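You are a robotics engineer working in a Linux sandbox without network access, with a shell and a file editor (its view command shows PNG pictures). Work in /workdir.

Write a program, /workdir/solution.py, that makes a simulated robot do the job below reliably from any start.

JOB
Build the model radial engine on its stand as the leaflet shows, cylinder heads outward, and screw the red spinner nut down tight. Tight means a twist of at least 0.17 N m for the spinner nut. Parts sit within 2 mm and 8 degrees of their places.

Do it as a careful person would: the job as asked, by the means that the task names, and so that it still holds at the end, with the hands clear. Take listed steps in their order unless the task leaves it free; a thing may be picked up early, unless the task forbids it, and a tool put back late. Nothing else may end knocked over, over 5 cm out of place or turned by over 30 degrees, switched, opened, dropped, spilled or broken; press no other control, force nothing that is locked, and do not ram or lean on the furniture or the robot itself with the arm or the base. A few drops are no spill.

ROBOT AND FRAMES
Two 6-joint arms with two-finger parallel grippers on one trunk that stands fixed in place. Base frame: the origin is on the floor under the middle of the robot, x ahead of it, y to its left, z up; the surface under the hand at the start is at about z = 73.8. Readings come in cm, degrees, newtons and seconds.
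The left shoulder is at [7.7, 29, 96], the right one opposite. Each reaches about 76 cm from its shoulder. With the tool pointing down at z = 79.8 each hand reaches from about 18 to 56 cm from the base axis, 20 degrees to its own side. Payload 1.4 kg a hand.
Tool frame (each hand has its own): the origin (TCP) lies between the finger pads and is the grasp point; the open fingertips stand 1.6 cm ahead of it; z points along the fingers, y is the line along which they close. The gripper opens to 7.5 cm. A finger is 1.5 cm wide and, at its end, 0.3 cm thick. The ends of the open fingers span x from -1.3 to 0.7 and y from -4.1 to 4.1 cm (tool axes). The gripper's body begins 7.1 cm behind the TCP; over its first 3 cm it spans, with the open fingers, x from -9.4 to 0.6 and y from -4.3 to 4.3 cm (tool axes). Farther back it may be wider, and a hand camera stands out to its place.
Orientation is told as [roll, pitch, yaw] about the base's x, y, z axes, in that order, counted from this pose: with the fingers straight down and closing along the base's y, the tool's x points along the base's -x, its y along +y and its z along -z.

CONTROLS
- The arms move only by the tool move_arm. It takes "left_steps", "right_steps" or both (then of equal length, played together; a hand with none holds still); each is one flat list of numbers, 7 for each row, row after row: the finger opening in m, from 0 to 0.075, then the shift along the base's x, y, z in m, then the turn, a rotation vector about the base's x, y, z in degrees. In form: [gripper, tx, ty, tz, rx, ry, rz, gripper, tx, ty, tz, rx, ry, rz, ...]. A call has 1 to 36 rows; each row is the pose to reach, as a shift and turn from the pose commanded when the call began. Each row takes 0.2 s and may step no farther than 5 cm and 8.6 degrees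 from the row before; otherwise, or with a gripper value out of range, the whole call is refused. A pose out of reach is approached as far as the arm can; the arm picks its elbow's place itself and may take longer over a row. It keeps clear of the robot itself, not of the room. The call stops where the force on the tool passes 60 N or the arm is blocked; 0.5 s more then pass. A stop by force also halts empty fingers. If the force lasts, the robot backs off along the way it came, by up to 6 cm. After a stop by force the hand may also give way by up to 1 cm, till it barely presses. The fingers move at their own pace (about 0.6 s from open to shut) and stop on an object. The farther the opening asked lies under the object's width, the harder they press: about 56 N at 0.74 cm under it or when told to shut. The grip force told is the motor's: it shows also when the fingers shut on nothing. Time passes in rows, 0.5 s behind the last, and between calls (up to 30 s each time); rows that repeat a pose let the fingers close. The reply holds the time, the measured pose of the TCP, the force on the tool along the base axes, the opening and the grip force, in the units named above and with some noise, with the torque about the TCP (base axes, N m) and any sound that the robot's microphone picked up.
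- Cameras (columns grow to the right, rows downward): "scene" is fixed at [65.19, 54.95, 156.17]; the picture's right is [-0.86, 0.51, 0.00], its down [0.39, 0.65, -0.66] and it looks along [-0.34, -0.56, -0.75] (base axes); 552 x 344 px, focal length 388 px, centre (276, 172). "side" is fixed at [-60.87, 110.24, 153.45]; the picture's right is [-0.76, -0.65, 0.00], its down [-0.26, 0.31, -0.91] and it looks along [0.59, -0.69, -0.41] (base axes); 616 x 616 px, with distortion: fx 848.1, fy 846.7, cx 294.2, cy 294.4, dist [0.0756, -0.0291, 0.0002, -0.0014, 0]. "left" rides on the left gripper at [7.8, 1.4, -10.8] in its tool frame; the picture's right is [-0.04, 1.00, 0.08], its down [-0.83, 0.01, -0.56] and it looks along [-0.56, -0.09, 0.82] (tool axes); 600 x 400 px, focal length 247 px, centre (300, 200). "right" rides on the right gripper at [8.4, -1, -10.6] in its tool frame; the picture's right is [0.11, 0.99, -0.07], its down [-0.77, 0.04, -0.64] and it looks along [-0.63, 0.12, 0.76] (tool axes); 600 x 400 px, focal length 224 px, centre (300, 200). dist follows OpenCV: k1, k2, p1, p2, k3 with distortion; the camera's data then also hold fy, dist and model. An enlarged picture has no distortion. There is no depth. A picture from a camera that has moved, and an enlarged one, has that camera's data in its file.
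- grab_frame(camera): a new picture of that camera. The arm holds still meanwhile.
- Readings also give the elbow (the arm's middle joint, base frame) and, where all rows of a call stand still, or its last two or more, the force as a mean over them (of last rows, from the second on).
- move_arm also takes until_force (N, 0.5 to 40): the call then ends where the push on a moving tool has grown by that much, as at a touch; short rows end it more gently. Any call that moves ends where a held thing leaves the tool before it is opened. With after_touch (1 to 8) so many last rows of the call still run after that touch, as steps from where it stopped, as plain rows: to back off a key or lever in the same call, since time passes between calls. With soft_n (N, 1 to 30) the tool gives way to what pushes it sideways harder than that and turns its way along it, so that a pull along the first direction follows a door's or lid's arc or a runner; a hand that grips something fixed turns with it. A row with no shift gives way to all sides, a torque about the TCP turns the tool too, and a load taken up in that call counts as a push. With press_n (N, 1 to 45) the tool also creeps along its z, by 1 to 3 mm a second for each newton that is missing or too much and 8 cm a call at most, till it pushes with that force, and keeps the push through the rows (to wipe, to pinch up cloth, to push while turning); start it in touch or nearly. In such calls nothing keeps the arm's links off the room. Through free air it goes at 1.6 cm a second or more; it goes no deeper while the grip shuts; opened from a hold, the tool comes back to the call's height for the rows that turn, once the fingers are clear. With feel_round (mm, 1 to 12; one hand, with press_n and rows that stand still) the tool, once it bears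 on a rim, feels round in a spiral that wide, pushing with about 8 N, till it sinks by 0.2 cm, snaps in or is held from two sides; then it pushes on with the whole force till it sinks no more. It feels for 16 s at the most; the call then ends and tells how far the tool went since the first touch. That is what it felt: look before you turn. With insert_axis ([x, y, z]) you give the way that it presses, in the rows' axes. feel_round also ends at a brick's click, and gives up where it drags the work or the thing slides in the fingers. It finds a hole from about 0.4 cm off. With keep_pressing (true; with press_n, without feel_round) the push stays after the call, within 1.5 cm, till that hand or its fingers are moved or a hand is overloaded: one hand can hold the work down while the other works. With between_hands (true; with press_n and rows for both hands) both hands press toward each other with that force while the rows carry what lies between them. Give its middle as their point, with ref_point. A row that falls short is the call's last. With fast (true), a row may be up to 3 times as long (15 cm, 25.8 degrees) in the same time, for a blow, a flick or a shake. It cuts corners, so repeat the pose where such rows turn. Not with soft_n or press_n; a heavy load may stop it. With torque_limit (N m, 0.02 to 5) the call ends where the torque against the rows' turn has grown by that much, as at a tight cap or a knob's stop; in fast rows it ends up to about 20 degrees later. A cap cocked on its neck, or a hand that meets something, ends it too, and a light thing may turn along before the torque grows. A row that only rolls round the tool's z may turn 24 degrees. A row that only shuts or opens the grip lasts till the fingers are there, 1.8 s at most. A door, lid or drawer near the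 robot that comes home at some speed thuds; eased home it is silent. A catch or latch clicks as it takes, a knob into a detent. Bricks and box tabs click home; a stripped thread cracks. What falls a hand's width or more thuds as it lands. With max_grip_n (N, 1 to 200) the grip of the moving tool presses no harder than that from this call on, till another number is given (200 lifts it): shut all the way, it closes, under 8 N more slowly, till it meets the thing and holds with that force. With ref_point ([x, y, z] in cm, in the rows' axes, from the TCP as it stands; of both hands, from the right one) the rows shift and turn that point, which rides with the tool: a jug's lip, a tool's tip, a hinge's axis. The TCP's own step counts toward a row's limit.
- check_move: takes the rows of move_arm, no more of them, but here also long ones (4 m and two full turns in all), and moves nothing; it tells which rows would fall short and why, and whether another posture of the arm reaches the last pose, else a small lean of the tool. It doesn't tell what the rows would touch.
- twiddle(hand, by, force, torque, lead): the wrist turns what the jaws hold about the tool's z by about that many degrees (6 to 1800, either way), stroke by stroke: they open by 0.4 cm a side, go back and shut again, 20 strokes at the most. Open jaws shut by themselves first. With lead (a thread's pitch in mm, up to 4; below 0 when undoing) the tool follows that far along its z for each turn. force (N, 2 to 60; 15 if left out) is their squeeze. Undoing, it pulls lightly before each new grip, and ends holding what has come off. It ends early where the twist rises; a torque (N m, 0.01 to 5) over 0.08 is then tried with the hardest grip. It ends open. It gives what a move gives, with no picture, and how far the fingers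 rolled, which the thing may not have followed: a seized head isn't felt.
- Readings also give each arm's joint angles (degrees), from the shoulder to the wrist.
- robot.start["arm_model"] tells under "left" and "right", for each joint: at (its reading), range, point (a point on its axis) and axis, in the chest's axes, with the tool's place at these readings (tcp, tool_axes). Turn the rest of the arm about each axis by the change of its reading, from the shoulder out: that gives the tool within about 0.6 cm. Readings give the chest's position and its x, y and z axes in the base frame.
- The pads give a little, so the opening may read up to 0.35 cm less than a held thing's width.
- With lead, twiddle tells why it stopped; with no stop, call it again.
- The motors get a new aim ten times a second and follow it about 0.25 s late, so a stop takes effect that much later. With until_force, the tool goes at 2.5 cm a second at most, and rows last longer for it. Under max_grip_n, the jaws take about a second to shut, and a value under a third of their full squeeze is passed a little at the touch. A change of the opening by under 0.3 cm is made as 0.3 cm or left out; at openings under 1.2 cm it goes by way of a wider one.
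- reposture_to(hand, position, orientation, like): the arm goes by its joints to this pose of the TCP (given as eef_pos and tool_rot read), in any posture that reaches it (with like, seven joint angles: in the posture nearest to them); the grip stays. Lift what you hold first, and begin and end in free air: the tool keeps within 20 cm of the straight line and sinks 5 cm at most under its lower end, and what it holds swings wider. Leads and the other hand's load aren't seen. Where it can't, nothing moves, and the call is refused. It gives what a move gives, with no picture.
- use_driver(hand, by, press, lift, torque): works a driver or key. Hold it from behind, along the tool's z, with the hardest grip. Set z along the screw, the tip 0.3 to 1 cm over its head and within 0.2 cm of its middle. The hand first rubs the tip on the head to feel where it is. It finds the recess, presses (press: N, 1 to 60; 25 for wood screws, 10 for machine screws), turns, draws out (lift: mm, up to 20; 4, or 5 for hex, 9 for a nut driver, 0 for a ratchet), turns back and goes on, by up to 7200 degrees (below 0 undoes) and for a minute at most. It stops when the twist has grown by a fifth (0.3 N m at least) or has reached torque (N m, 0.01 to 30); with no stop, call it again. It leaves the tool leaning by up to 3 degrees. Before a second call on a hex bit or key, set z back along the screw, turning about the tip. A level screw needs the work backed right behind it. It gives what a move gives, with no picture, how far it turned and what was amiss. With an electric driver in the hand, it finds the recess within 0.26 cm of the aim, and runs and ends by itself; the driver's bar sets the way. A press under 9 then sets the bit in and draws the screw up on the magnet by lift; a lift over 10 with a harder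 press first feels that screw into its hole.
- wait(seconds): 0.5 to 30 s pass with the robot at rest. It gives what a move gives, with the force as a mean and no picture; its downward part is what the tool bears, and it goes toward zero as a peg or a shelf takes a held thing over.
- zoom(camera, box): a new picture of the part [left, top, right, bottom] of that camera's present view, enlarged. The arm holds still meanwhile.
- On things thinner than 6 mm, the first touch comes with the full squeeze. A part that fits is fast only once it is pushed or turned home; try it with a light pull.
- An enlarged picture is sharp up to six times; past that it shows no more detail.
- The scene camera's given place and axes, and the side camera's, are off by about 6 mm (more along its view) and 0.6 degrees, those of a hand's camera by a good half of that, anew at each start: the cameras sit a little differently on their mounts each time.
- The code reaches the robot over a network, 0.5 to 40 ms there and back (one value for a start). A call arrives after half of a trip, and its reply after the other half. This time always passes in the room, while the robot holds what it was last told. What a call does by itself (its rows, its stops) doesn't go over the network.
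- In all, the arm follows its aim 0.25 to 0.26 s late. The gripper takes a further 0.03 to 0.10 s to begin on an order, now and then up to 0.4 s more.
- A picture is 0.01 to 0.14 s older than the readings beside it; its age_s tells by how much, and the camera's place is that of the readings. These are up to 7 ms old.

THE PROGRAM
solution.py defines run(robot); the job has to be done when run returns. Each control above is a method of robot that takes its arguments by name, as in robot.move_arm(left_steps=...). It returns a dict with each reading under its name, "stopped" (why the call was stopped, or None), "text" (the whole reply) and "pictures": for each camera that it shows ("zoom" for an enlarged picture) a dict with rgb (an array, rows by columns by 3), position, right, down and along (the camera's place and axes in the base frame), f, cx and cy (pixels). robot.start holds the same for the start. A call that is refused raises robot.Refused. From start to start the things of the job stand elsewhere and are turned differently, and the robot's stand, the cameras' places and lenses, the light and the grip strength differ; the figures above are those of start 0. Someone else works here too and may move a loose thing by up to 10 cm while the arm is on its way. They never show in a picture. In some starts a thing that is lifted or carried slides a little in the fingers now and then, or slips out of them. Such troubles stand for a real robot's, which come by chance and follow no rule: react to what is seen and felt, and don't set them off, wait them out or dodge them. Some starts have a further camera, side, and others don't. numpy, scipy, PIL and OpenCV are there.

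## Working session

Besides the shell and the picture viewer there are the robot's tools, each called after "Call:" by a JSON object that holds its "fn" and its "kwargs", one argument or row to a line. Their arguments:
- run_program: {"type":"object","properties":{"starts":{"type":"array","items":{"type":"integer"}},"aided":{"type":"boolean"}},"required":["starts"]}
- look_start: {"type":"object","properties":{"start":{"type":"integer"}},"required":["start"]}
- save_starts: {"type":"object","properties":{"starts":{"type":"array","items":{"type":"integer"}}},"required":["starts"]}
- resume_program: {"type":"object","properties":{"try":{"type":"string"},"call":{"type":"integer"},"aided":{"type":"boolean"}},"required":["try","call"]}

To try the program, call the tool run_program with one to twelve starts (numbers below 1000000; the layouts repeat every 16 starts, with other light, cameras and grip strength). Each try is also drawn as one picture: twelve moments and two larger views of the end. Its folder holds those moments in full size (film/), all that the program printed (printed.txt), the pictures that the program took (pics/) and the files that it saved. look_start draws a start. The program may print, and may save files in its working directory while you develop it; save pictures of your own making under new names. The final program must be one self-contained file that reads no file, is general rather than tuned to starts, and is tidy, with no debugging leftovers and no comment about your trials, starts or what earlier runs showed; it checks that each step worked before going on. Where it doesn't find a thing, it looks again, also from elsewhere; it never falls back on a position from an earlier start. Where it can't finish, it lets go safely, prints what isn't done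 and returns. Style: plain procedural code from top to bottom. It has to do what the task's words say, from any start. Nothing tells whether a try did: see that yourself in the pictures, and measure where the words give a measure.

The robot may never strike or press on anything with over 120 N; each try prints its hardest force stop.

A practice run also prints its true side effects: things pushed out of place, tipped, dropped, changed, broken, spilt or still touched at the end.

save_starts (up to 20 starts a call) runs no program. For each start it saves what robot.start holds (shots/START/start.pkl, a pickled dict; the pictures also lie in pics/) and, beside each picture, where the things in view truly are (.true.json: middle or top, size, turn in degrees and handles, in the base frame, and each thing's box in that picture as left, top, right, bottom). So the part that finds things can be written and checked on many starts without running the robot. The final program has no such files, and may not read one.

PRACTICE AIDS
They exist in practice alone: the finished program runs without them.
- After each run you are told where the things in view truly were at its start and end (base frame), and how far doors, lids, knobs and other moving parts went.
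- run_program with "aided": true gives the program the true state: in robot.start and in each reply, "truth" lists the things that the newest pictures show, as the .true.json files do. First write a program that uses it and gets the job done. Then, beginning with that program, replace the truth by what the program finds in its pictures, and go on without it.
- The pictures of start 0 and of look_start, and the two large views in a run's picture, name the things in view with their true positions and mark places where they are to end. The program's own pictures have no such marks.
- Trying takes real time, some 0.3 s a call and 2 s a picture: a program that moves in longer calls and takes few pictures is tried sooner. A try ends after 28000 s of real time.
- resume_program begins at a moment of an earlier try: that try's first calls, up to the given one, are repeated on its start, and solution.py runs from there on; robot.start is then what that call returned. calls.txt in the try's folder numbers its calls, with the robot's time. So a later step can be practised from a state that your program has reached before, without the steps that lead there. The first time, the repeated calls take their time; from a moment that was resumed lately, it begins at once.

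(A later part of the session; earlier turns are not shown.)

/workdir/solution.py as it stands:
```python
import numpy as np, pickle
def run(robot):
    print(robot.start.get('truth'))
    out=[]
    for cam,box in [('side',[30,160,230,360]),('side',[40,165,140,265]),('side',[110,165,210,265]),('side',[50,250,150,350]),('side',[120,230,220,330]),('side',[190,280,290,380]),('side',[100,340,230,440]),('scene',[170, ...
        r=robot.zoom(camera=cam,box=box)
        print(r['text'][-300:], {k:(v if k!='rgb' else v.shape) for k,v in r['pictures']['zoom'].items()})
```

View /workdir/tmp/m.png

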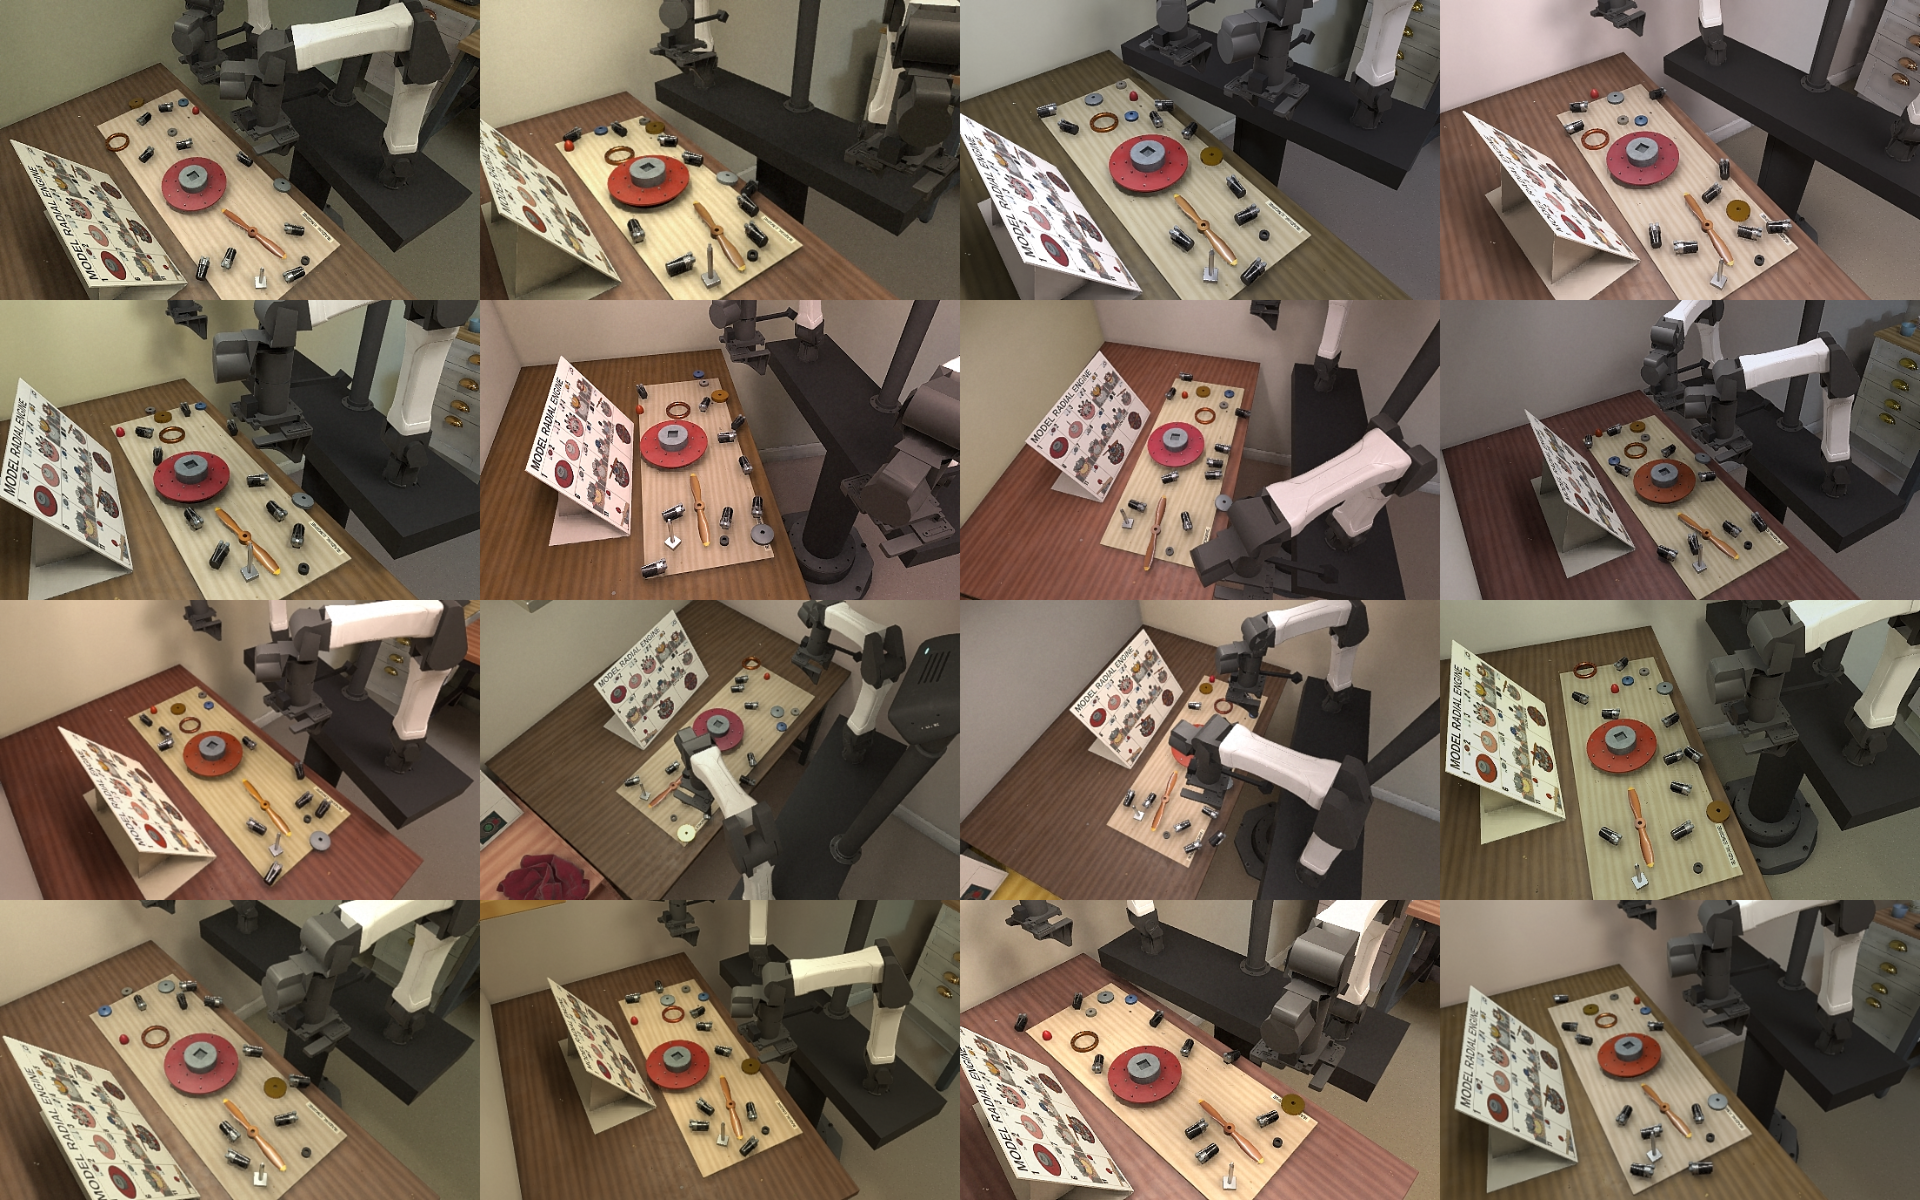

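```bash
cd /workdir; mkdir -p dev; cat > dev/x0.py <<'E'
import numpy as np, pickle, time, os, sys
from scipy.spatial.transform import Rotation as Rot
R0=np.diag([-1.,1,-1])
S={}
LOG=[]
def rpy(a): return Rot.from_euler('xyz',a,degrees=True).as_matrix()@R0
def call(name,**kw):
    t=time.time()
    r=getattr(S['robot'],name)(**kw)
    LOG.append((name,kw,{k:(v if k!='pictures' else {c:{a:b for a,b in p.items() if a!='rgb'} for c,p in v.items()}) for k,v in r.items()},time.time()-t))
    if 'left_eef_pos' in r: S['last']=r
    return r
def init(robot):
    S['robot']=robot; S['last']=robot.start
    LOG.append(('start',{},{k:(v if k!='pictures' else {c:{a:b for a,b in p.items() if a!='rgb'} for c,p in v.items()}) for k,v in robot.start.items()},0))
    for h in('left','right'):
        S[h]=[np.array(robot.start[h+'_eef_pos']),rpy(robot.start[h+'_tool_rot']),7.5]
def save(): pickle.dump(LOG,open('log.pkl','wb'))
def goto(h,p=None,R=None,g=None,step=3.0,hold=0,**kw):
    p0,Ra,g0=S[h]
    p=p0 if p is None else np.array(p,float); R=Ra if R is None else R; g=g0 if g is None else g
    rv=Rot.from_matrix(R@Ra.T).as_rotvec(degrees=True)
    n=int(max(1,np.ceil(np.linalg.norm(p-p0)/step),np.ceil(np.linalg.norm(rv)/7)))
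    rows=[]
    for i in list(range(1,n+1))+[n]*hold:
        rows+= [g/100,*((p-p0)*i/n/100),*(rv*i/n)]
    r=call('move_arm',**{h+'_steps':[float(x) for x in rows]},**kw)
    S[h]=[p,R,g]
    return r
def proj(pic,P):
    d=np.array(P)-pic['position']
    return np.array([pic['cx']+pic['f']*(d@pic['right'])/(d@pic['along']),pic['cy']+pic['f']*(d@pic['down'])/(d@pic['along'])])
def zoomat(h,pic,P,w):
    u,v=proj(pic,P); u=np.clip(u,w/2,600-w/2); v=np.clip(v,w/3,400-w/3)
    return call('zoom',camera=h,box=[int(u-w/2),int(v-w/3),int(u-w/2)+w,int(v-w/3)+int(w*2/3)])
E
cat dev/x0.py > solution.py; cat >> solution.py <<'E'
def run(robot):
    init(robot)
    print(os.getcwd(), os.cpu_count(), os.path.exists('/workdir/dev/x0.py'))
    try:
        r=goto('left',[30,35,100])
        print(r['text'],list(r['pictures']))
        r=goto('right',[50,-8,108],rpy([0,-45,15]))
        pic=call('grab_frame',camera='right')['pictures']['right']
        for y in (50,130):
            for x in (130,250,370):
                call('zoom',camera='right',box=[x,y,x+135,y+90])
        r=goto('right',[50,-3,92],rpy([0,-25,25]))
        pic=call('grab_frame',camera='right')['pictures']['right']
        zoomat('right',pic,[47.3,-.6,78],240)
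        r=call('check_move',right_steps=[0.075,0.2,0,0,0,0,0]); print(r['text'],list(r))
    finally: save()
    print([(l[0],round(l[3],1)) for l in LOG])
E
```

```text
(no output)
```

Call:
{"fn": "run_program", "kwargs": {
  "starts": [0],
  "aided": true
}}

```text
start 0: the program ran to its end; ended at 6 s after 13 calls; force stops 0; side effects: none; picture: runs/003_start0/film.png
truly, at the start (base frame, cm): engine stand middle [47.3, -0.6, 77.5], turned -83.0 degrees; model crankshaft middle [45.9, 31.8, 79.3], turned -119.0 degrees; finned cylinder middle [41.4, -35.3, 76.1], turned 159.0 degrees; finned cylinder middle [54.9, -18.3, 76.1], turned -152.0 degrees; finned cylinder middle [43.2, -16.3, 76.1], turned 165.0 degrees; finned cylinder middle [31.5, 25.2, 76.1], turned -41.0 degrees; finned cylinder middle [30.2, -1.3, 76.1], turned -71.0 degrees; finned cylinder middle [49.7, 23.4, 76.1], turned 39.0 degrees; finned cylinder middle [38.6, 34.5, 76.1], turned -8.0 degrees; finned cylinder middle [50.1, -33.8, 76.1], turned 26.0 degrees; finned cylinder middle [56.1, 22.3, 76.1], turned -132.0 degrees; ignition ring middle [61.1, -29.2, 75.2], turned 143.0 degrees; large brass gear middle [49.3, -44.3, 74.9], turned 165.0 degrees; gear cover middle [25.4, 11.7, 75.2], turned 156.0 degrees; small steel gear middle [44.2, -24.0, 75.2], turned 95.0 degrees; nose case middle [34.9, -35.7, 75.4], turned 102.0 degrees
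truly, at the end (base frame, cm): engine stand middle [47.3, -0.6, 77.5], turned -83.0 degrees; model crankshaft middle [45.9, 31.8, 79.3], turned -119.0 degrees; finned cylinder middle [41.4, -35.3, 76.1], turned 159.0 degrees; finned cylinder middle [54.9, -18.3, 76.1], turned -152.0 degrees; finned cylinder middle [43.2, -16.3, 76.1], turned 165.0 degrees; finned cylinder middle [31.5, 25.2, 76.1], turned -41.0 degrees; finned cylinder middle [30.2, -1.3, 76.1], turned -71.0 degrees; finned cylinder middle [49.7, 23.4, 76.1], turned 39.0 degrees; finned cylinder middle [38.6, 34.5, 76.1], turned -8.0 degrees; finned cylinder middle [50.1, -33.8, 76.1], turned 26.0 degrees; finned cylinder middle [56.1, 22.3, 76.1], turned -132.0 degrees; ignition ring middle [61.1, -29.2, 75.2], turned 143.0 degrees; large brass gear middle [49.3, -44.3, 74.9], turned 165.0 degrees; gear cover middle [25.4, 11.7, 75.2], turned 156.0 degrees; small steel gear middle [44.2, -24.0, 75.2], turned 95.0 degrees; nose case middle [34.9, -35.7, 75.4], turned 102.0 degrees
/workdir/runs/003_start0 2 True
t: 2.2
left_eef_pos: [30.17, 34.91, 99.92]
left_tool_rot: [0.1, 0.1, 0.1]
left_wrist_force: [-3.5, -0.7, -2.2]
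left_torque: [0.05, -0.05, 0.05]
left_finger_gap: 7.5
left_grip_force: 0.1
left_joint angles: [-9.7, 4.0, 0.0, 96.1, 80.0, 90.1, -9.6]
left_elbow: [9.79, 30.6, 122.3]
right_eef_pos: [30.1, -14.3, 97.94]
right_tool_rot: [0.7, -0.3, 0.3]
right_wrist_force: [-1.3, -0.3, -0.5]
right_torque: [0.02, 0.0, -0.01]
right_finger_gap: 7.5
right_grip_force: 0.0
right_joint angles: [28.6, 11.1, 0.0, 92.4, 75.9, 89.5, 28.3]
right_elbow: [12.19, -26.6, 121.9]
left joints allow a turn about the tool's z of: [110.0, -130.0]
chest position: [0.01, -0.01, 96.0]
chest axes: [[1.0, 0.0, 0.0], [0.0, 1.0, 0.0], [0.0, 0.0, 1.0]] []
right hand would fall short: row 1 (row 1: the arm can't take that pose from this posture; short by 15.1 cm and 0.0 degrees; no clear posture reaches the last pose from here) ['stopped', 'text', 'right hand would fall short', 'truth', 'pictures']
[('start', 0), ('move_arm', 1.0), ('move_arm', 0.9), ('grab_frame', 0.4), ('zoom', 0.2), ('zoom', 0.2), ('zoom', 0.4), ('zoom', 0.2), ('zoom', 0.2), ('zoom', 0.2), ('move_arm', 0.8), ('grab_frame', 0.4), ('zoom', 0.3), ('check_move', 0.1)]
```

```bash
cd /workdir; cat > dev/mont.py <<'E'
#!/usr/bin/env python3
# usage: mont.py out cols scale [rot] files...
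import sys,cv2,numpy as np,os
out,cols,sc=sys.argv[1],int(sys.argv[2]),float(sys.argv[3]); fs=sys.argv[4:]
rot=fs[0]=='rot'
if rot: fs=fs[1:]
ims=[]
for f in fs:
    im=cv2.imread(f)
    if rot: im=im[::-1,::-1].copy()
    im=cv2.resize(im,(int(600*sc),int(400*sc)),interpolation=cv2.INTER_AREA if sc<1 else cv2.INTER_CUBIC)
    cv2.putText(im,os.path.basename(f)[:-4],(3,12),0,0.4,(0,255,255),1)
    ims.append(im)
while len(ims)%cols: ims.append(ims[0]*0)
cv2.imwrite(out,np.vstack([np.hstack(ims[i:i+cols]) for i in range(0,len(ims),cols)]))
E
chmod +x dev/mont.py; ls runs/003_start0/pics/*.png; dev/mont.py tmp/m.png 3 1 rot $(ls runs/003_start0/pics/*.png | grep -v 000_)
```

```text
runs/003_start0/pics/000_left.png
runs/003_start0/pics/000_right.png
runs/003_start0/pics/000_scene.png
runs/003_start0/pics/000_side.png
runs/003_start0/pics/003_right.png
runs/003_start0/pics/004_zoom.png
runs/003_start0/pics/005_zoom.png
runs/003_start0/pics/006_zoom.png
runs/003_start0/pics/007_zoom.png
runs/003_start0/pics/008_zoom.png
runs/003_start0/pics/009_zoom.png
runs/003_start0/pics/012_right.png
runs/003_start0/pics/013_zoom.png
```

View /workdir/tmp/m.png

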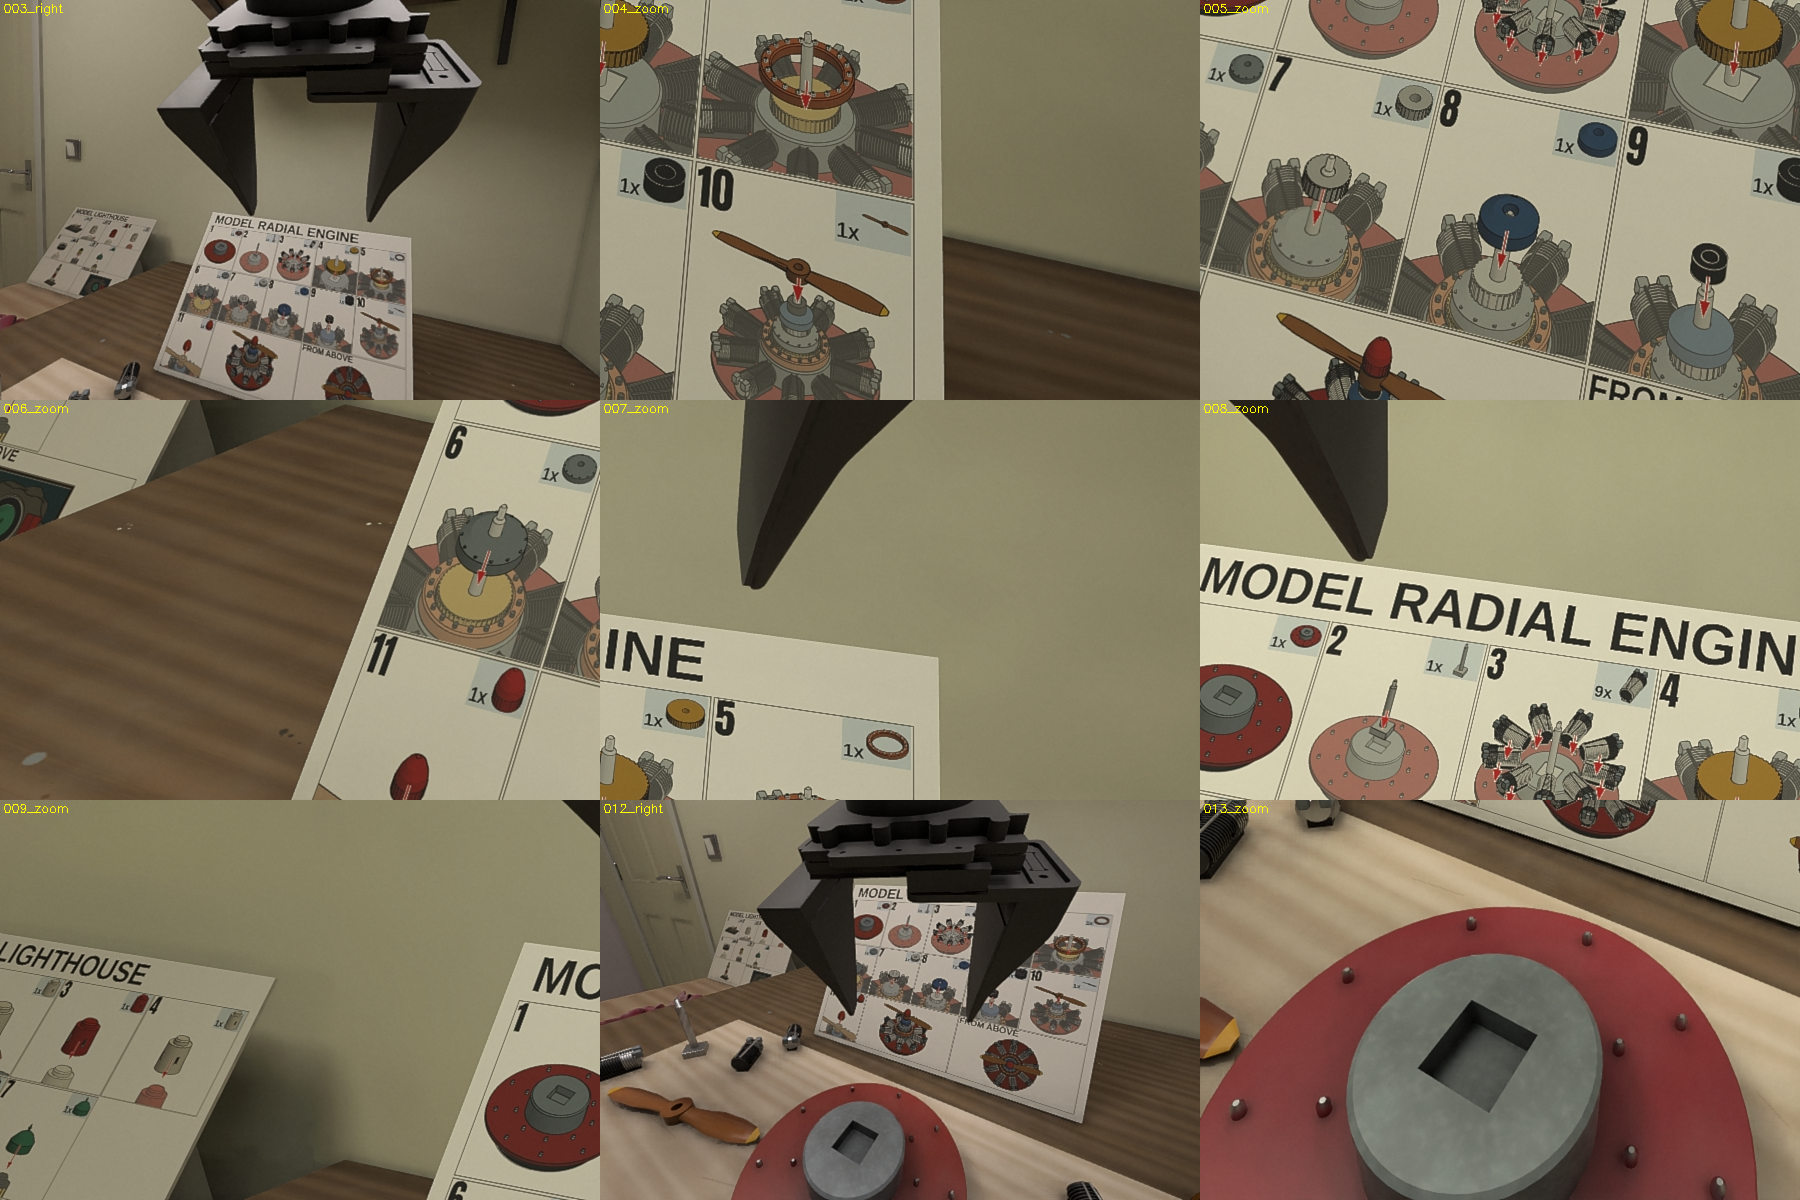

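```bash
cd /workdir; cat > tmp/m.py <<'E'
import cv2,numpy as np,json,glob,pickle
ims=[]
for i in range(16):
    d=pickle.load(open(f'shots/{i}/start.pkl','rb'))
    print(i,d['left_eef_pos'],d['left_tool_rot'],d['right_eef_pos'],d['right_tool_rot'],d['chest position'],[ (k,round(v['f'])) for k,v in d['pictures'].items()],d['pictures']['side']['position'].round(), d['pictures']['scene']['position'].round())
    im=d['pictures']['side']['rgb'][:,:,::-1]
    ims.append(cv2.resize(im,(400,400)))
cv2.imwrite('tmp/m.png',np.vstack([np.hstack(ims[i*4:i*4+4]) for i in range(4)]))
E
python3 tmp/m.py
```

```text
0 [30.33, 13.35, 98.04] [-0.5, 0.4, -0.3] [30.1, -14.29, 97.94] [0.7, -0.3, 0.3] [0.01, -0.01, 96.0] [('scene', 388), ('right', 224), ('left', 247), ('side', 848)] [-61. 110. 153.] [ 65.  55. 156.]
1 [27.2, 45.19, 100.6] [1.1, 0.1, 0.3] [25.37, -9.76, 102.16] [0.8, 0.1, 0.2] [0.01, 0.0, 96.02] [('scene', 473), ('right', 246), ('left', 227), ('side', 848)] [ 14. 127. 122.] [ 85.  65. 142.]
2 [29.12, 16.79, 97.96] [0.5, -0.8, -0.2] [26.44, -7.33, 98.07] [0.1, -0.7, 0.2] [-0.01, -0.01, 95.99] [('scene', 462), ('right', 230), ('left', 236), ('side', 865)] [ 16.  86. 107.] [ 90.  45. 147.]
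3 [27.14, 44.92, 98.76] [1.2, 0.4, 0.5] [25.13, -47.51, 98.78] [-0.4, 0.4, -0.1] [0.0, 0.01, 96.0] [('scene', 473), ('right', 212), ('left', 244), ('side', 823)] [-42. 140. 140.] [ 96.  39. 160.]
4 [30.8, 24.79, 97.38] [-0.2, -0.5, 0.0] [28.55, -42.39, 97.18] [-0.7, 1.0, -0.2] [-0.01, 0.02, 96.01] [('scene', 420), ('right', 243), ('left', 223), ('side', 840)] [-32.  94. 132.] [ 59.  73. 136.]
5 [26.62, 45.32, 102.22] [0.3, 0.2, 0.2] [30.67, -13.01, 97.51] [0.9, -0.3, 0.3] [-0.01, 0.02, 96.0] [('scene', 419), ('right', 224), ('left', 220), ('side', 815)] [-16. 152. 134.] [ 63.  69. 151.]
6 [25.47, 47.38, 98.12] [0.8, 0.5, 0.2] [27.06, -45.41, 101.87] [-1.1, 0.0, -0.2] [0.01, -0.0, 96.01] [('scene', 347), ('right', 249), ('left', 224), ('side', 823)] [103. 104. 144.] [ 35.  66. 162.]
7 [30.17, 13.94, 98.26] [-1.0, -0.1, -0.3] [31.62, -10.49, 98.22] [0.8, -0.2, 0.2] [-0.0, 0.0, 96.02] [('scene', 473), ('right', 256), ('left', 249), ('side', 823)] [  7. 110. 129.] [ 84.  80. 166.]
8 [29.31, 15.88, 101.09] [-0.9, -0.3, -0.4] [28.8, -41.89, 97.23] [0.1, 0.7, -0.1] [-0.01, -0.0, 96.01] [('scene', 351), ('right', 263), ('left', 222), ('side', 567)] [ -2.  75. 121.] [ 68.  59. 152.]
9 [31.12, 11.97, 97.56] [-0.7, 0.0, 0.1] [26.8, -45.51, 97.36] [-0.7, 0.8, -0.2] [0.01, 0.0, 95.99] [('scene', 473), ('right', 218), ('left', 220), ('side', 572)] [ 64.  70. 116.] [  6.  50. 198.]
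10 [33.13, 21.51, 98.52] [-0.7, -0.4, -0.1] [31.67, -10.23, 98.55] [0.9, -0.2, 0.3] [-0.01, 0.01, 95.98] [('scene', 320), ('right', 245), ('left', 230), ('side', 848)] [ -2. 149. 143.] [ 29.  50. 166.]
11 [28.67, 27.53, 97.58] [0.6, -0.7, -0.2] [30.35, -38.34, 97.37] [-0.1, 1.1, -0.3] [0.01, 0.01, 96.01] [('scene', 435), ('right', 252), ('left', 262), ('side', 749)] [ -8.  78. 107.] [ 62.  70. 155.]
12 [31.74, 23.8, 99.21] [0.5, -0.4, -0.1] [30.2, -38.79, 99.19] [-0.6, 1.1, -0.2] [0.0, -0.0, 95.99] [('scene', 421), ('right', 233), ('left', 238), ('side', 765)] [ 11.  83. 111.] [ 74.  51. 157.]
13 [30.08, 14.5, 98.8] [-0.8, -0.2, -0.1] [27.15, -44.79, 98.47] [-1.1, 0.6, -0.4] [-0.02, 0.01, 96.01] [('scene', 473), ('right', 252), ('left', 256), ('side', 823)] [ 12.  75. 108.] [ 78.  71. 177.]
14 [32.24, 31.15, 98.75] [0.4, -0.3, -0.8] [30.28, -39.08, 98.53] [-0.6, 0.8, -0.4] [-0.0, 0.01, 95.99] [('scene', 454), ('right', 250), ('left', 258), ('side', 506)] [ 39.  86. 113.] [ 81.  45. 153.]
15 [32.58, 22.86, 97.82] [-0.2, -1.2, 0.0] [29.92, -40.19, 97.71] [-1.1, 0.8, -0.2] [0.01, 0.0, 95.99] [('scene', 399), ('right', 244), ('left', 245), ('side', 685)] [ -2.  78. 110.] [ 68.  78. 146.]
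```

View /workdir/tmp/m.png

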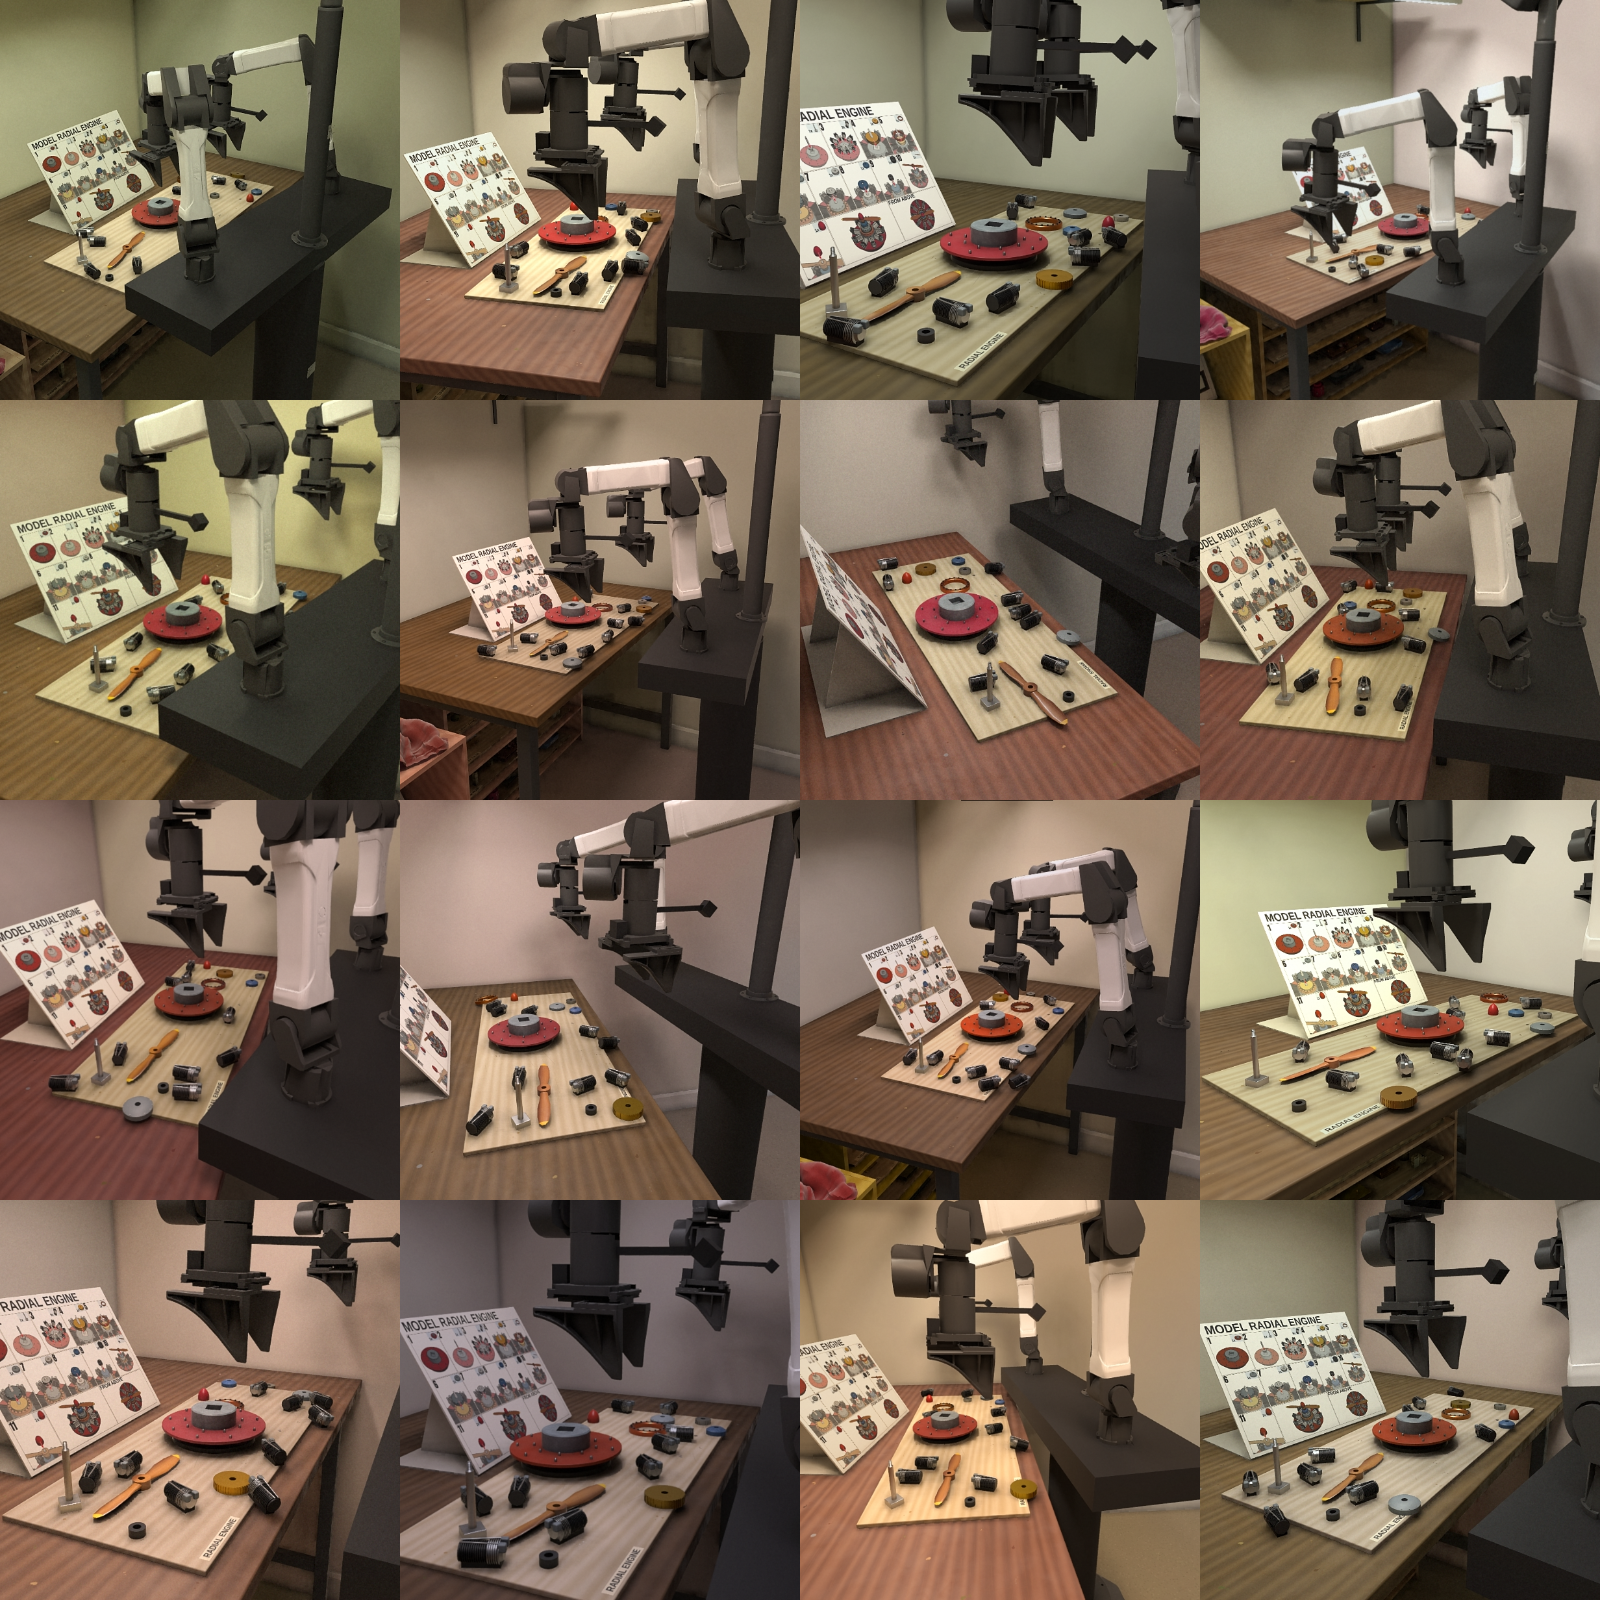

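```bash
cd /workdir; cat > dev/truth.py <<'E'
import json,glob,sys
def truth(i):
    T={}
    for f in glob.glob(f'/workdir/shots/{i}/pics/*.true.json'):
        for t in json.load(open(f))['things']: T[(t['name'],tuple(t['centre']))]=t
    return list(T.values())
if __name__=='__main__':
    for t in truth(sys.argv[1]): print(t['name'],t['centre'],t['yaw'],t['tilt'])
E
python3 dev/truth.py 2
cat >> dev/x0.py <<'E'
def ik(h,p,R):
    s=1 if h=='left' else -1
    W=np.array(p)+R@[-4.4,0,-16.62]-[6,30*s,96]
    az=np.arctan2(W[1],W[0]); e=np.array([np.cos(az),np.sin(az),0]); n=np.array([-e[1],e[0],0])
    z=R[:,2]; th=np.arctan2(z@e,z[2])%(2*np.pi)
    r=np.hypot(*W[:2])-2-7.41*np.sin(th); hh=W[2]-7.41*np.cos(th)
    c=(r*r+hh*hh-26.4**2-25.22**2)/(2*26.4*25.22)
    el=np.arccos(np.clip(c,-1,1))
    q2=np.arctan2(r,hh)-np.arctan2(25.22*np.sin(el),26.4+25.22*np.cos(el))
    q3=el+np.radians(13.76); q4=th-q2-q3
    a5=np.cos(th)*e-np.sin(th)*np.array([0,0,1])
    q5=np.pi/2+s*np.arcsin(z@n)
    q6=-s*np.arctan2(np.cross(a5,R[:,0])@z,a5@R[:,0])
    return np.degrees([-s*az,q2,q3,q4,q5,q6]),c
E
python3 - <<'E'
import sys; sys.path.insert(0,'/workdir/dev')
from x0 import *
L=pickle.load(open('/workdir/runs/003_start0/log.pkl','rb'))
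for l in L:
    r=l[2]
    if l[0] in('start','move_arm'):
        for h in('left','right'): print(ik(h,r[h+'_eef_pos'],rpy(r[h+'_tool_rot']))[0].round(1),r[h+'_joint angles'])
print(L[3][2].keys(), L[3][2]['text']); print(L[4][2]['text'])
print([ (t['name'],t['centre'],t['size']) for t in L[12][2]['truth'] if 'cyl' not in t['name']])
E
```

```text
engine stand [42.1, -8.2, 77.6] -93.0 0
model crankshaft [56.3, 21.7, 79.5] 123.0 0
finned cylinder [44.3, -46.0, 76.1] 150.0 0
finned cylinder [28.0, -18.7, 76.1] 63.0 0
finned cylinder [51.0, 28.1, 76.1] 173.0 0
finned cylinder [40.2, 19.5, 76.1] 158.0 0
finned cylinder [21.7, -21.3, 76.1] -50.0 0
finned cylinder [53.8, 12.1, 76.1] -94.0 0
finned cylinder [34.9, 13.0, 76.1] -112.0 0
finned cylinder [45.2, -35.4, 76.1] -77.0 0
finned cylinder [26.0, -8.3, 76.1] 10.0 0
ignition ring [37.0, -30.4, 75.1] -106.0 0
large brass gear [29.5, 1.8, 75.3] -146.0 0
gear cover [31.7, -40.9, 75.3] 46.0 0
small steel gear [21.3, -39.8, 75.2] 22.0 0
nose case [30.3, -26.2, 75.3] 127.0 0
[29.8 13.2 89.8 77.1 89.4 29.5] [29.8, 13.2, 0.0, 89.8, 77.1, 89.3, 29.5]
[28.7 11.1 92.5 75.8 89.5 28.4] [28.6, 11.1, 0.0, 92.4, 75.9, 89.5, 28.3]
[-9.7  4.  96.1 80.  90.1 -9.6] [-9.7, 4.0, 0.0, 96.1, 80.0, 90.1, -9.6]
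[28.6 11.1 92.5 75.8 89.5 28.3] [28.6, 11.1, 0.0, 92.4, 75.9, 89.5, 28.3]
[-9.8  4.1 96.  80.  90.1 -9.8] [-9.7, 4.0, 0.0, 96.2, 79.9, 90.1, -9.8]
[29.2 20.8 65.5 50.3 99.8 10.6] [29.2, 20.8, 0.0, 65.4, 50.4, 99.8, 10.6]
[-9.8  4.  96.1 80.  90.1 -9.8] [-9.7, 3.9, 0.0, 96.2, 79.9, 90.1, -9.8]
[31.8 43.1 59.  52.6 93.4  6.8] [31.8, 43.0, 0.0, 59.1, 52.5, 93.4, 6.8]
dict_keys(['stopped', 'text', 'taken', 'truth', 'pictures']) taken
4.45 times; it has an f, cx and cy of its own
[('engine stand', [47.3, -0.6, 77.5], [18.3, 18.3, 5.7]), ('model crankshaft', [45.9, 31.8, 79.3], [2.6, 2.6, 9.2]), ('ignition ring', [61.1, -29.2, 75.2], [7.5, 7.5, 1.0]), ('large brass gear', [49.3, -44.3, 74.9], [5.3, 5.3, 1.2]), ('gear cover', [25.4, 11.7, 75.2], [5.1, 5.1, 1.3]), ('small steel gear', [44.2, -24.0, 75.2], [3.0, 3.0, 1.0]), ('nose case', [34.9, -35.7, 75.4], [3.8, 3.8, 1.3])]
```

```bash
cd /workdir; cat >> dev/x0.py <<'E'
def snap(h,P,size):
    pic=call('grab_frame',camera=h)['pictures'][h]
    H,W=pic['rgb'].shape[:2]
    d=(np.array(P)-pic['position'])@pic['along']
    w=max(W/6,min(W,pic['f']*size/d*W/H)); hh=w*H/W
    u,v=proj(pic,P); u=np.clip(u,w/2,W-w/2); v=np.clip(v,hh/2,H-hh/2)
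    return call('zoom',camera=h,box=[float(u-w/2),float(v-hh/2),float(u+w/2),float(v+hh/2)])
def toolR(z,x):
    z=np.array(z,float); z/=np.linalg.norm(z); x=np.array(x,float); x-=z*(x@z); x/=np.linalg.norm(x)
    return np.c_[x,np.cross(z,x),z]
E
cat dev/x0.py > solution.py; cat >> solution.py <<'E'
def run(robot):
    init(robot)
    try:
        snap('left',S['left'][0],7); snap('right',S['right'][0],7)
        R=rpy([0,0,-22])
        goto('left',[40.2,19.5,82],R,5)
        snap('left',[40.2,19.5,76],7)
        goto('left',[40.2,19.5,77.2],R,5,step=1)
        snap('left',[40.2,19.5,76],7); snap('side',[40.2,19.5,80],14)
        r=goto('left',g=0,hold=2); print(r['left_finger_gap'],r['left_grip_force'],r['left_eef_pos'])
        snap('left',[40.2,19.5,76],7)
        goto('left',[40.2,19.5,95])
        P=np.array([42,2,100.])
        Rl=toolR([.5,-1,0],[0,0,-1])
        goto('right',[25,-25,98])
        r=goto('left',P,Rl); print(r['left_eef_pos'],r['left_joint angles'])
        r=goto('right',[47,-9,106],toolR([.3,1,0],[0,0,-1])); print(r['right_eef_pos'],r['right_joint angles'])
        snap('right',P+Rl[:,2],7); snap('scene',P,8)
        r=goto('right',[34,-6,104],toolR([1,.5,0],[0,0,-1])); print(r['right_eef_pos'],r['right_joint angles'])
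        snap('right',P+Rl[:,2],7)
        goto('right',[25,-25,98],R0)
        goto('left',[40.2,19.5,95],R)
        goto('left',[40.2,19.5,77.3],R,step=1.5); goto('left',g=5); goto('left',[40.2,19.5,92])
        goto('left',[40,19.5,92],g=0); snap('left',S['left'][0],5); snap('side',[40.2,19.5,95],14)
        # push on the plate
        goto('right',[36,-12,90],g=0)
        snap('right',[42.1,-8.2,77.6],22)
        r=goto('right',[35.6,-12.2,79.3],step=1); print(r['right_eef_pos'])
        r=goto('right',[35.6,-12.2,77],step=.3,until_force=8); print(r['text'])
        S['right'][0]=np.array(r['right_eef_pos'])
        r=goto('right',S['right'][0]+[-1,3,0],step=.5); print(r['right_eef_pos'],r['right_wrist_force'])
        r=goto('right',S['right'][0]+[0,0,10])
        r=snap('right',[42.1,-8.2,77.6],22)
        print([t for t in r['truth'] if 'cyl' not in t['name']])
    finally: save()
E
```

```text
(no output)
```

Call:
{"fn": "run_program", "kwargs": {
  "starts": [2],
  "aided": true
}}

```text
start 2: the program ran to its end; ended at 41 s after 45 calls; force stops 0; side effects: none; picture: runs/004_start2/film.png
truly, at the start (base frame, cm): engine stand middle [42.1, -8.2, 77.6], turned -93.0 degrees; model crankshaft middle [56.3, 21.7, 79.5], turned 123.0 degrees; finned cylinder middle [44.3, -46.0, 76.1], turned 150.0 degrees; finned cylinder middle [28.0, -18.7, 76.1], turned 63.0 degrees; finned cylinder middle [51.0, 28.1, 76.1], turned 173.0 degrees; finned cylinder middle [40.2, 19.5, 76.1], turned 158.0 degrees; finned cylinder middle [21.7, -21.3, 76.1], turned -50.0 degrees; finned cylinder middle [53.8, 12.1, 76.1], turned -94.0 degrees; finned cylinder middle [34.9, 13.0, 76.1], turned -112.0 degrees; finned cylinder middle [45.2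, -35.4, 76.1], turned -77.0 degrees; finned cylinder middle [26.0, -8.3, 76.1], turned 10.0 degrees; ignition ring middle [37.0, -30.4, 75.1], turned -106.0 degrees; large brass gear middle [29.5, 1.8, 75.3], turned -146.0 degrees; gear cover middle [31.7, -40.9, 75.3], turned 46.0 degrees; small steel gear middle [21.3, -39.8, 75.2], turned 22.0 degrees; nose case middle [30.3, -26.2, 75.3], turned 127.0 degrees
truly, at the end (base frame, cm): engine stand middle [42.1, -8.2, 77.6], turned -93.0 degrees; model crankshaft middle [56.3, 21.7, 79.5], turned 123.0 degrees; finned cylinder middle [44.3, -46.0, 76.1], turned 150.0 degrees; finned cylinder middle [28.0, -18.7, 76.1], turned 63.0 degrees; finned cylinder middle [51.0, 28.1, 76.1], turned 173.0 degrees; finned cylinder middle [39.9, 19.0, 76.1], turned 158.0 degrees; finned cylinder middle [21.7, -21.3, 76.1], turned -50.0 degrees; finned cylinder middle [53.8, 12.1, 76.1], turned -94.0 degrees; finned cylinder middle [34.9, 13.0, 76.1], turned -112.0 degrees; finned cylinder middle [45.2, -35.4, 76.1], turned -77.0 degrees; finned cylinder middle [26.0, -8.3, 76.1], turned 10.0 degrees; ignition ring middle [37.0, -30.4, 75.1], turned -106.0 degrees; large brass gear middle [29.5, 1.8, 75.3], turned -146.0 degrees; gear cover middle [31.7, -40.9, 75.3], turned 46.0 degrees; small steel gear middle [21.3, -39.8, 75.2], turned 22.0 degrees; nose case middle [30.3, -26.2, 75.3], turned 127.0 degrees
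2.35 50.7 [40.43, 19.35, 77.85]
[42.44, 2.19, 100.45] [24.6, 8.0, 0.0, 138.7, -56.4, 52.3, -0.5]
[46.78, -9.12, 105.74] [8.0, 9.7, 0.0, 121.6, -40.3, 25.3, -0.5]
[34.2, -5.72, 104.08] [51.5, -22.8, 0.0, 154.4, -41.4, 114.7, 0.1]
[35.87, -12.22, 79.8]
t: 37.6
left_eef_pos: [40.07, 19.24, 91.27]
left_tool_rot: [-0.6, 0.7, -22.7]
left_wrist_force: [0.4, -0.3, 0.0]
left_torque: [-0.02, -0.01, -0.04]
left_finger_gap: 0.0
left_grip_force: 39.5
left_joint angles: [17.9, 30.5, 0.0, 81.1, 69.1, 89.4, -4.8]
left_elbow: [20.69, 25.29, 118.7]
right_eef_pos: [35.65, -12.21, 79.33]
right_tool_rot: [0.0, 0.1, 0.1]
right_wrist_force: [0.5, 0.7, 0.4]
right_torque: [-0.04, 0.03, 0.05]
right_finger_gap: 0.0
right_grip_force: 35.8
right_joint angles: [27.5, 36.0, 0.0, 101.6, 42.5, 89.9, 27.5]
right_elbow: [21.48, -21.92, 117.4]
right joints allow a turn about the tool's z of: [90.0, -150.0]
chest position: [-0.01, -0.01, 95.99]
chest axes: [[1.0, 0.0, 0.0], [0.0, 1.0, 0.0], [0.0, 0.0, 1.0]]
stopped in row 8 (right hand): the force on the tool changed by as much as was asked; the commanded pose now lies on the row's line, as far along as the tool got
[34.67, -9.53, 79.28] [-3.2, -2.9, 0.1]
[{'name': 'engine stand', 'centre': [42.1, -8.2, 77.6], 'size': [19.4, 19.4, 6.0], 'yaw': -93.0, 'tilt': 0, 'foot_top_z': [74.6, 80.6]}, {'name': 'model crankshaft', 'centre': [56.3, 21.7, 79.5], 'size': [2.8, 2.8, 9.8], 'yaw': 123.0, 'tilt': 0, 'foot_top_z': [74.6, 84.4]}, {'name': 'ignition ring', 'centre': [37.0, -30.4, 75.1], 'size': [8.0, 8.0, 1.0], 'yaw': -106.0, 'tilt': 0, 'foot_top_z': [74.6, 75.7]}, {'name': 'large brass gear', 'centre': [29.5, 1.8, 75.3], 'size': [5.6, 5.6, 1.3], 'yaw': -146.0, 'tilt': 0, 'foot_top_z': [74.6, 75.9]}, {'name': 'gear cover', 'centre': [31.7, -40.9, 75.3], 'size': [5.4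, 5.4, 1.4], 'yaw': 46.0, 'tilt': 0, 'foot_top_z': [74.6, 76.0]}, {'name': 'small steel gear', 'centre': [21.3, -39.8, 75.2], 'size': [3.2, 3.2, 1.1], 'yaw': 22.0, 'tilt': 0, 'foot_top_z': [74.6, 75.7]}, {'name': 'nose case', 'centre': [30.3, -26.2, 75.3], 'size': [4.0, 4.0, 1.4], 'yaw': 127.0, 'tilt': 0, 'foot_top_z': [74.6, 76.0]}]
```

```bash
cd /workdir; dev/mont.py tmp/m.png 3 1 $(ls runs/004_start2/pics/*zoom.png | sed -n '1p;3,13p')
```

```text
(no output)
```

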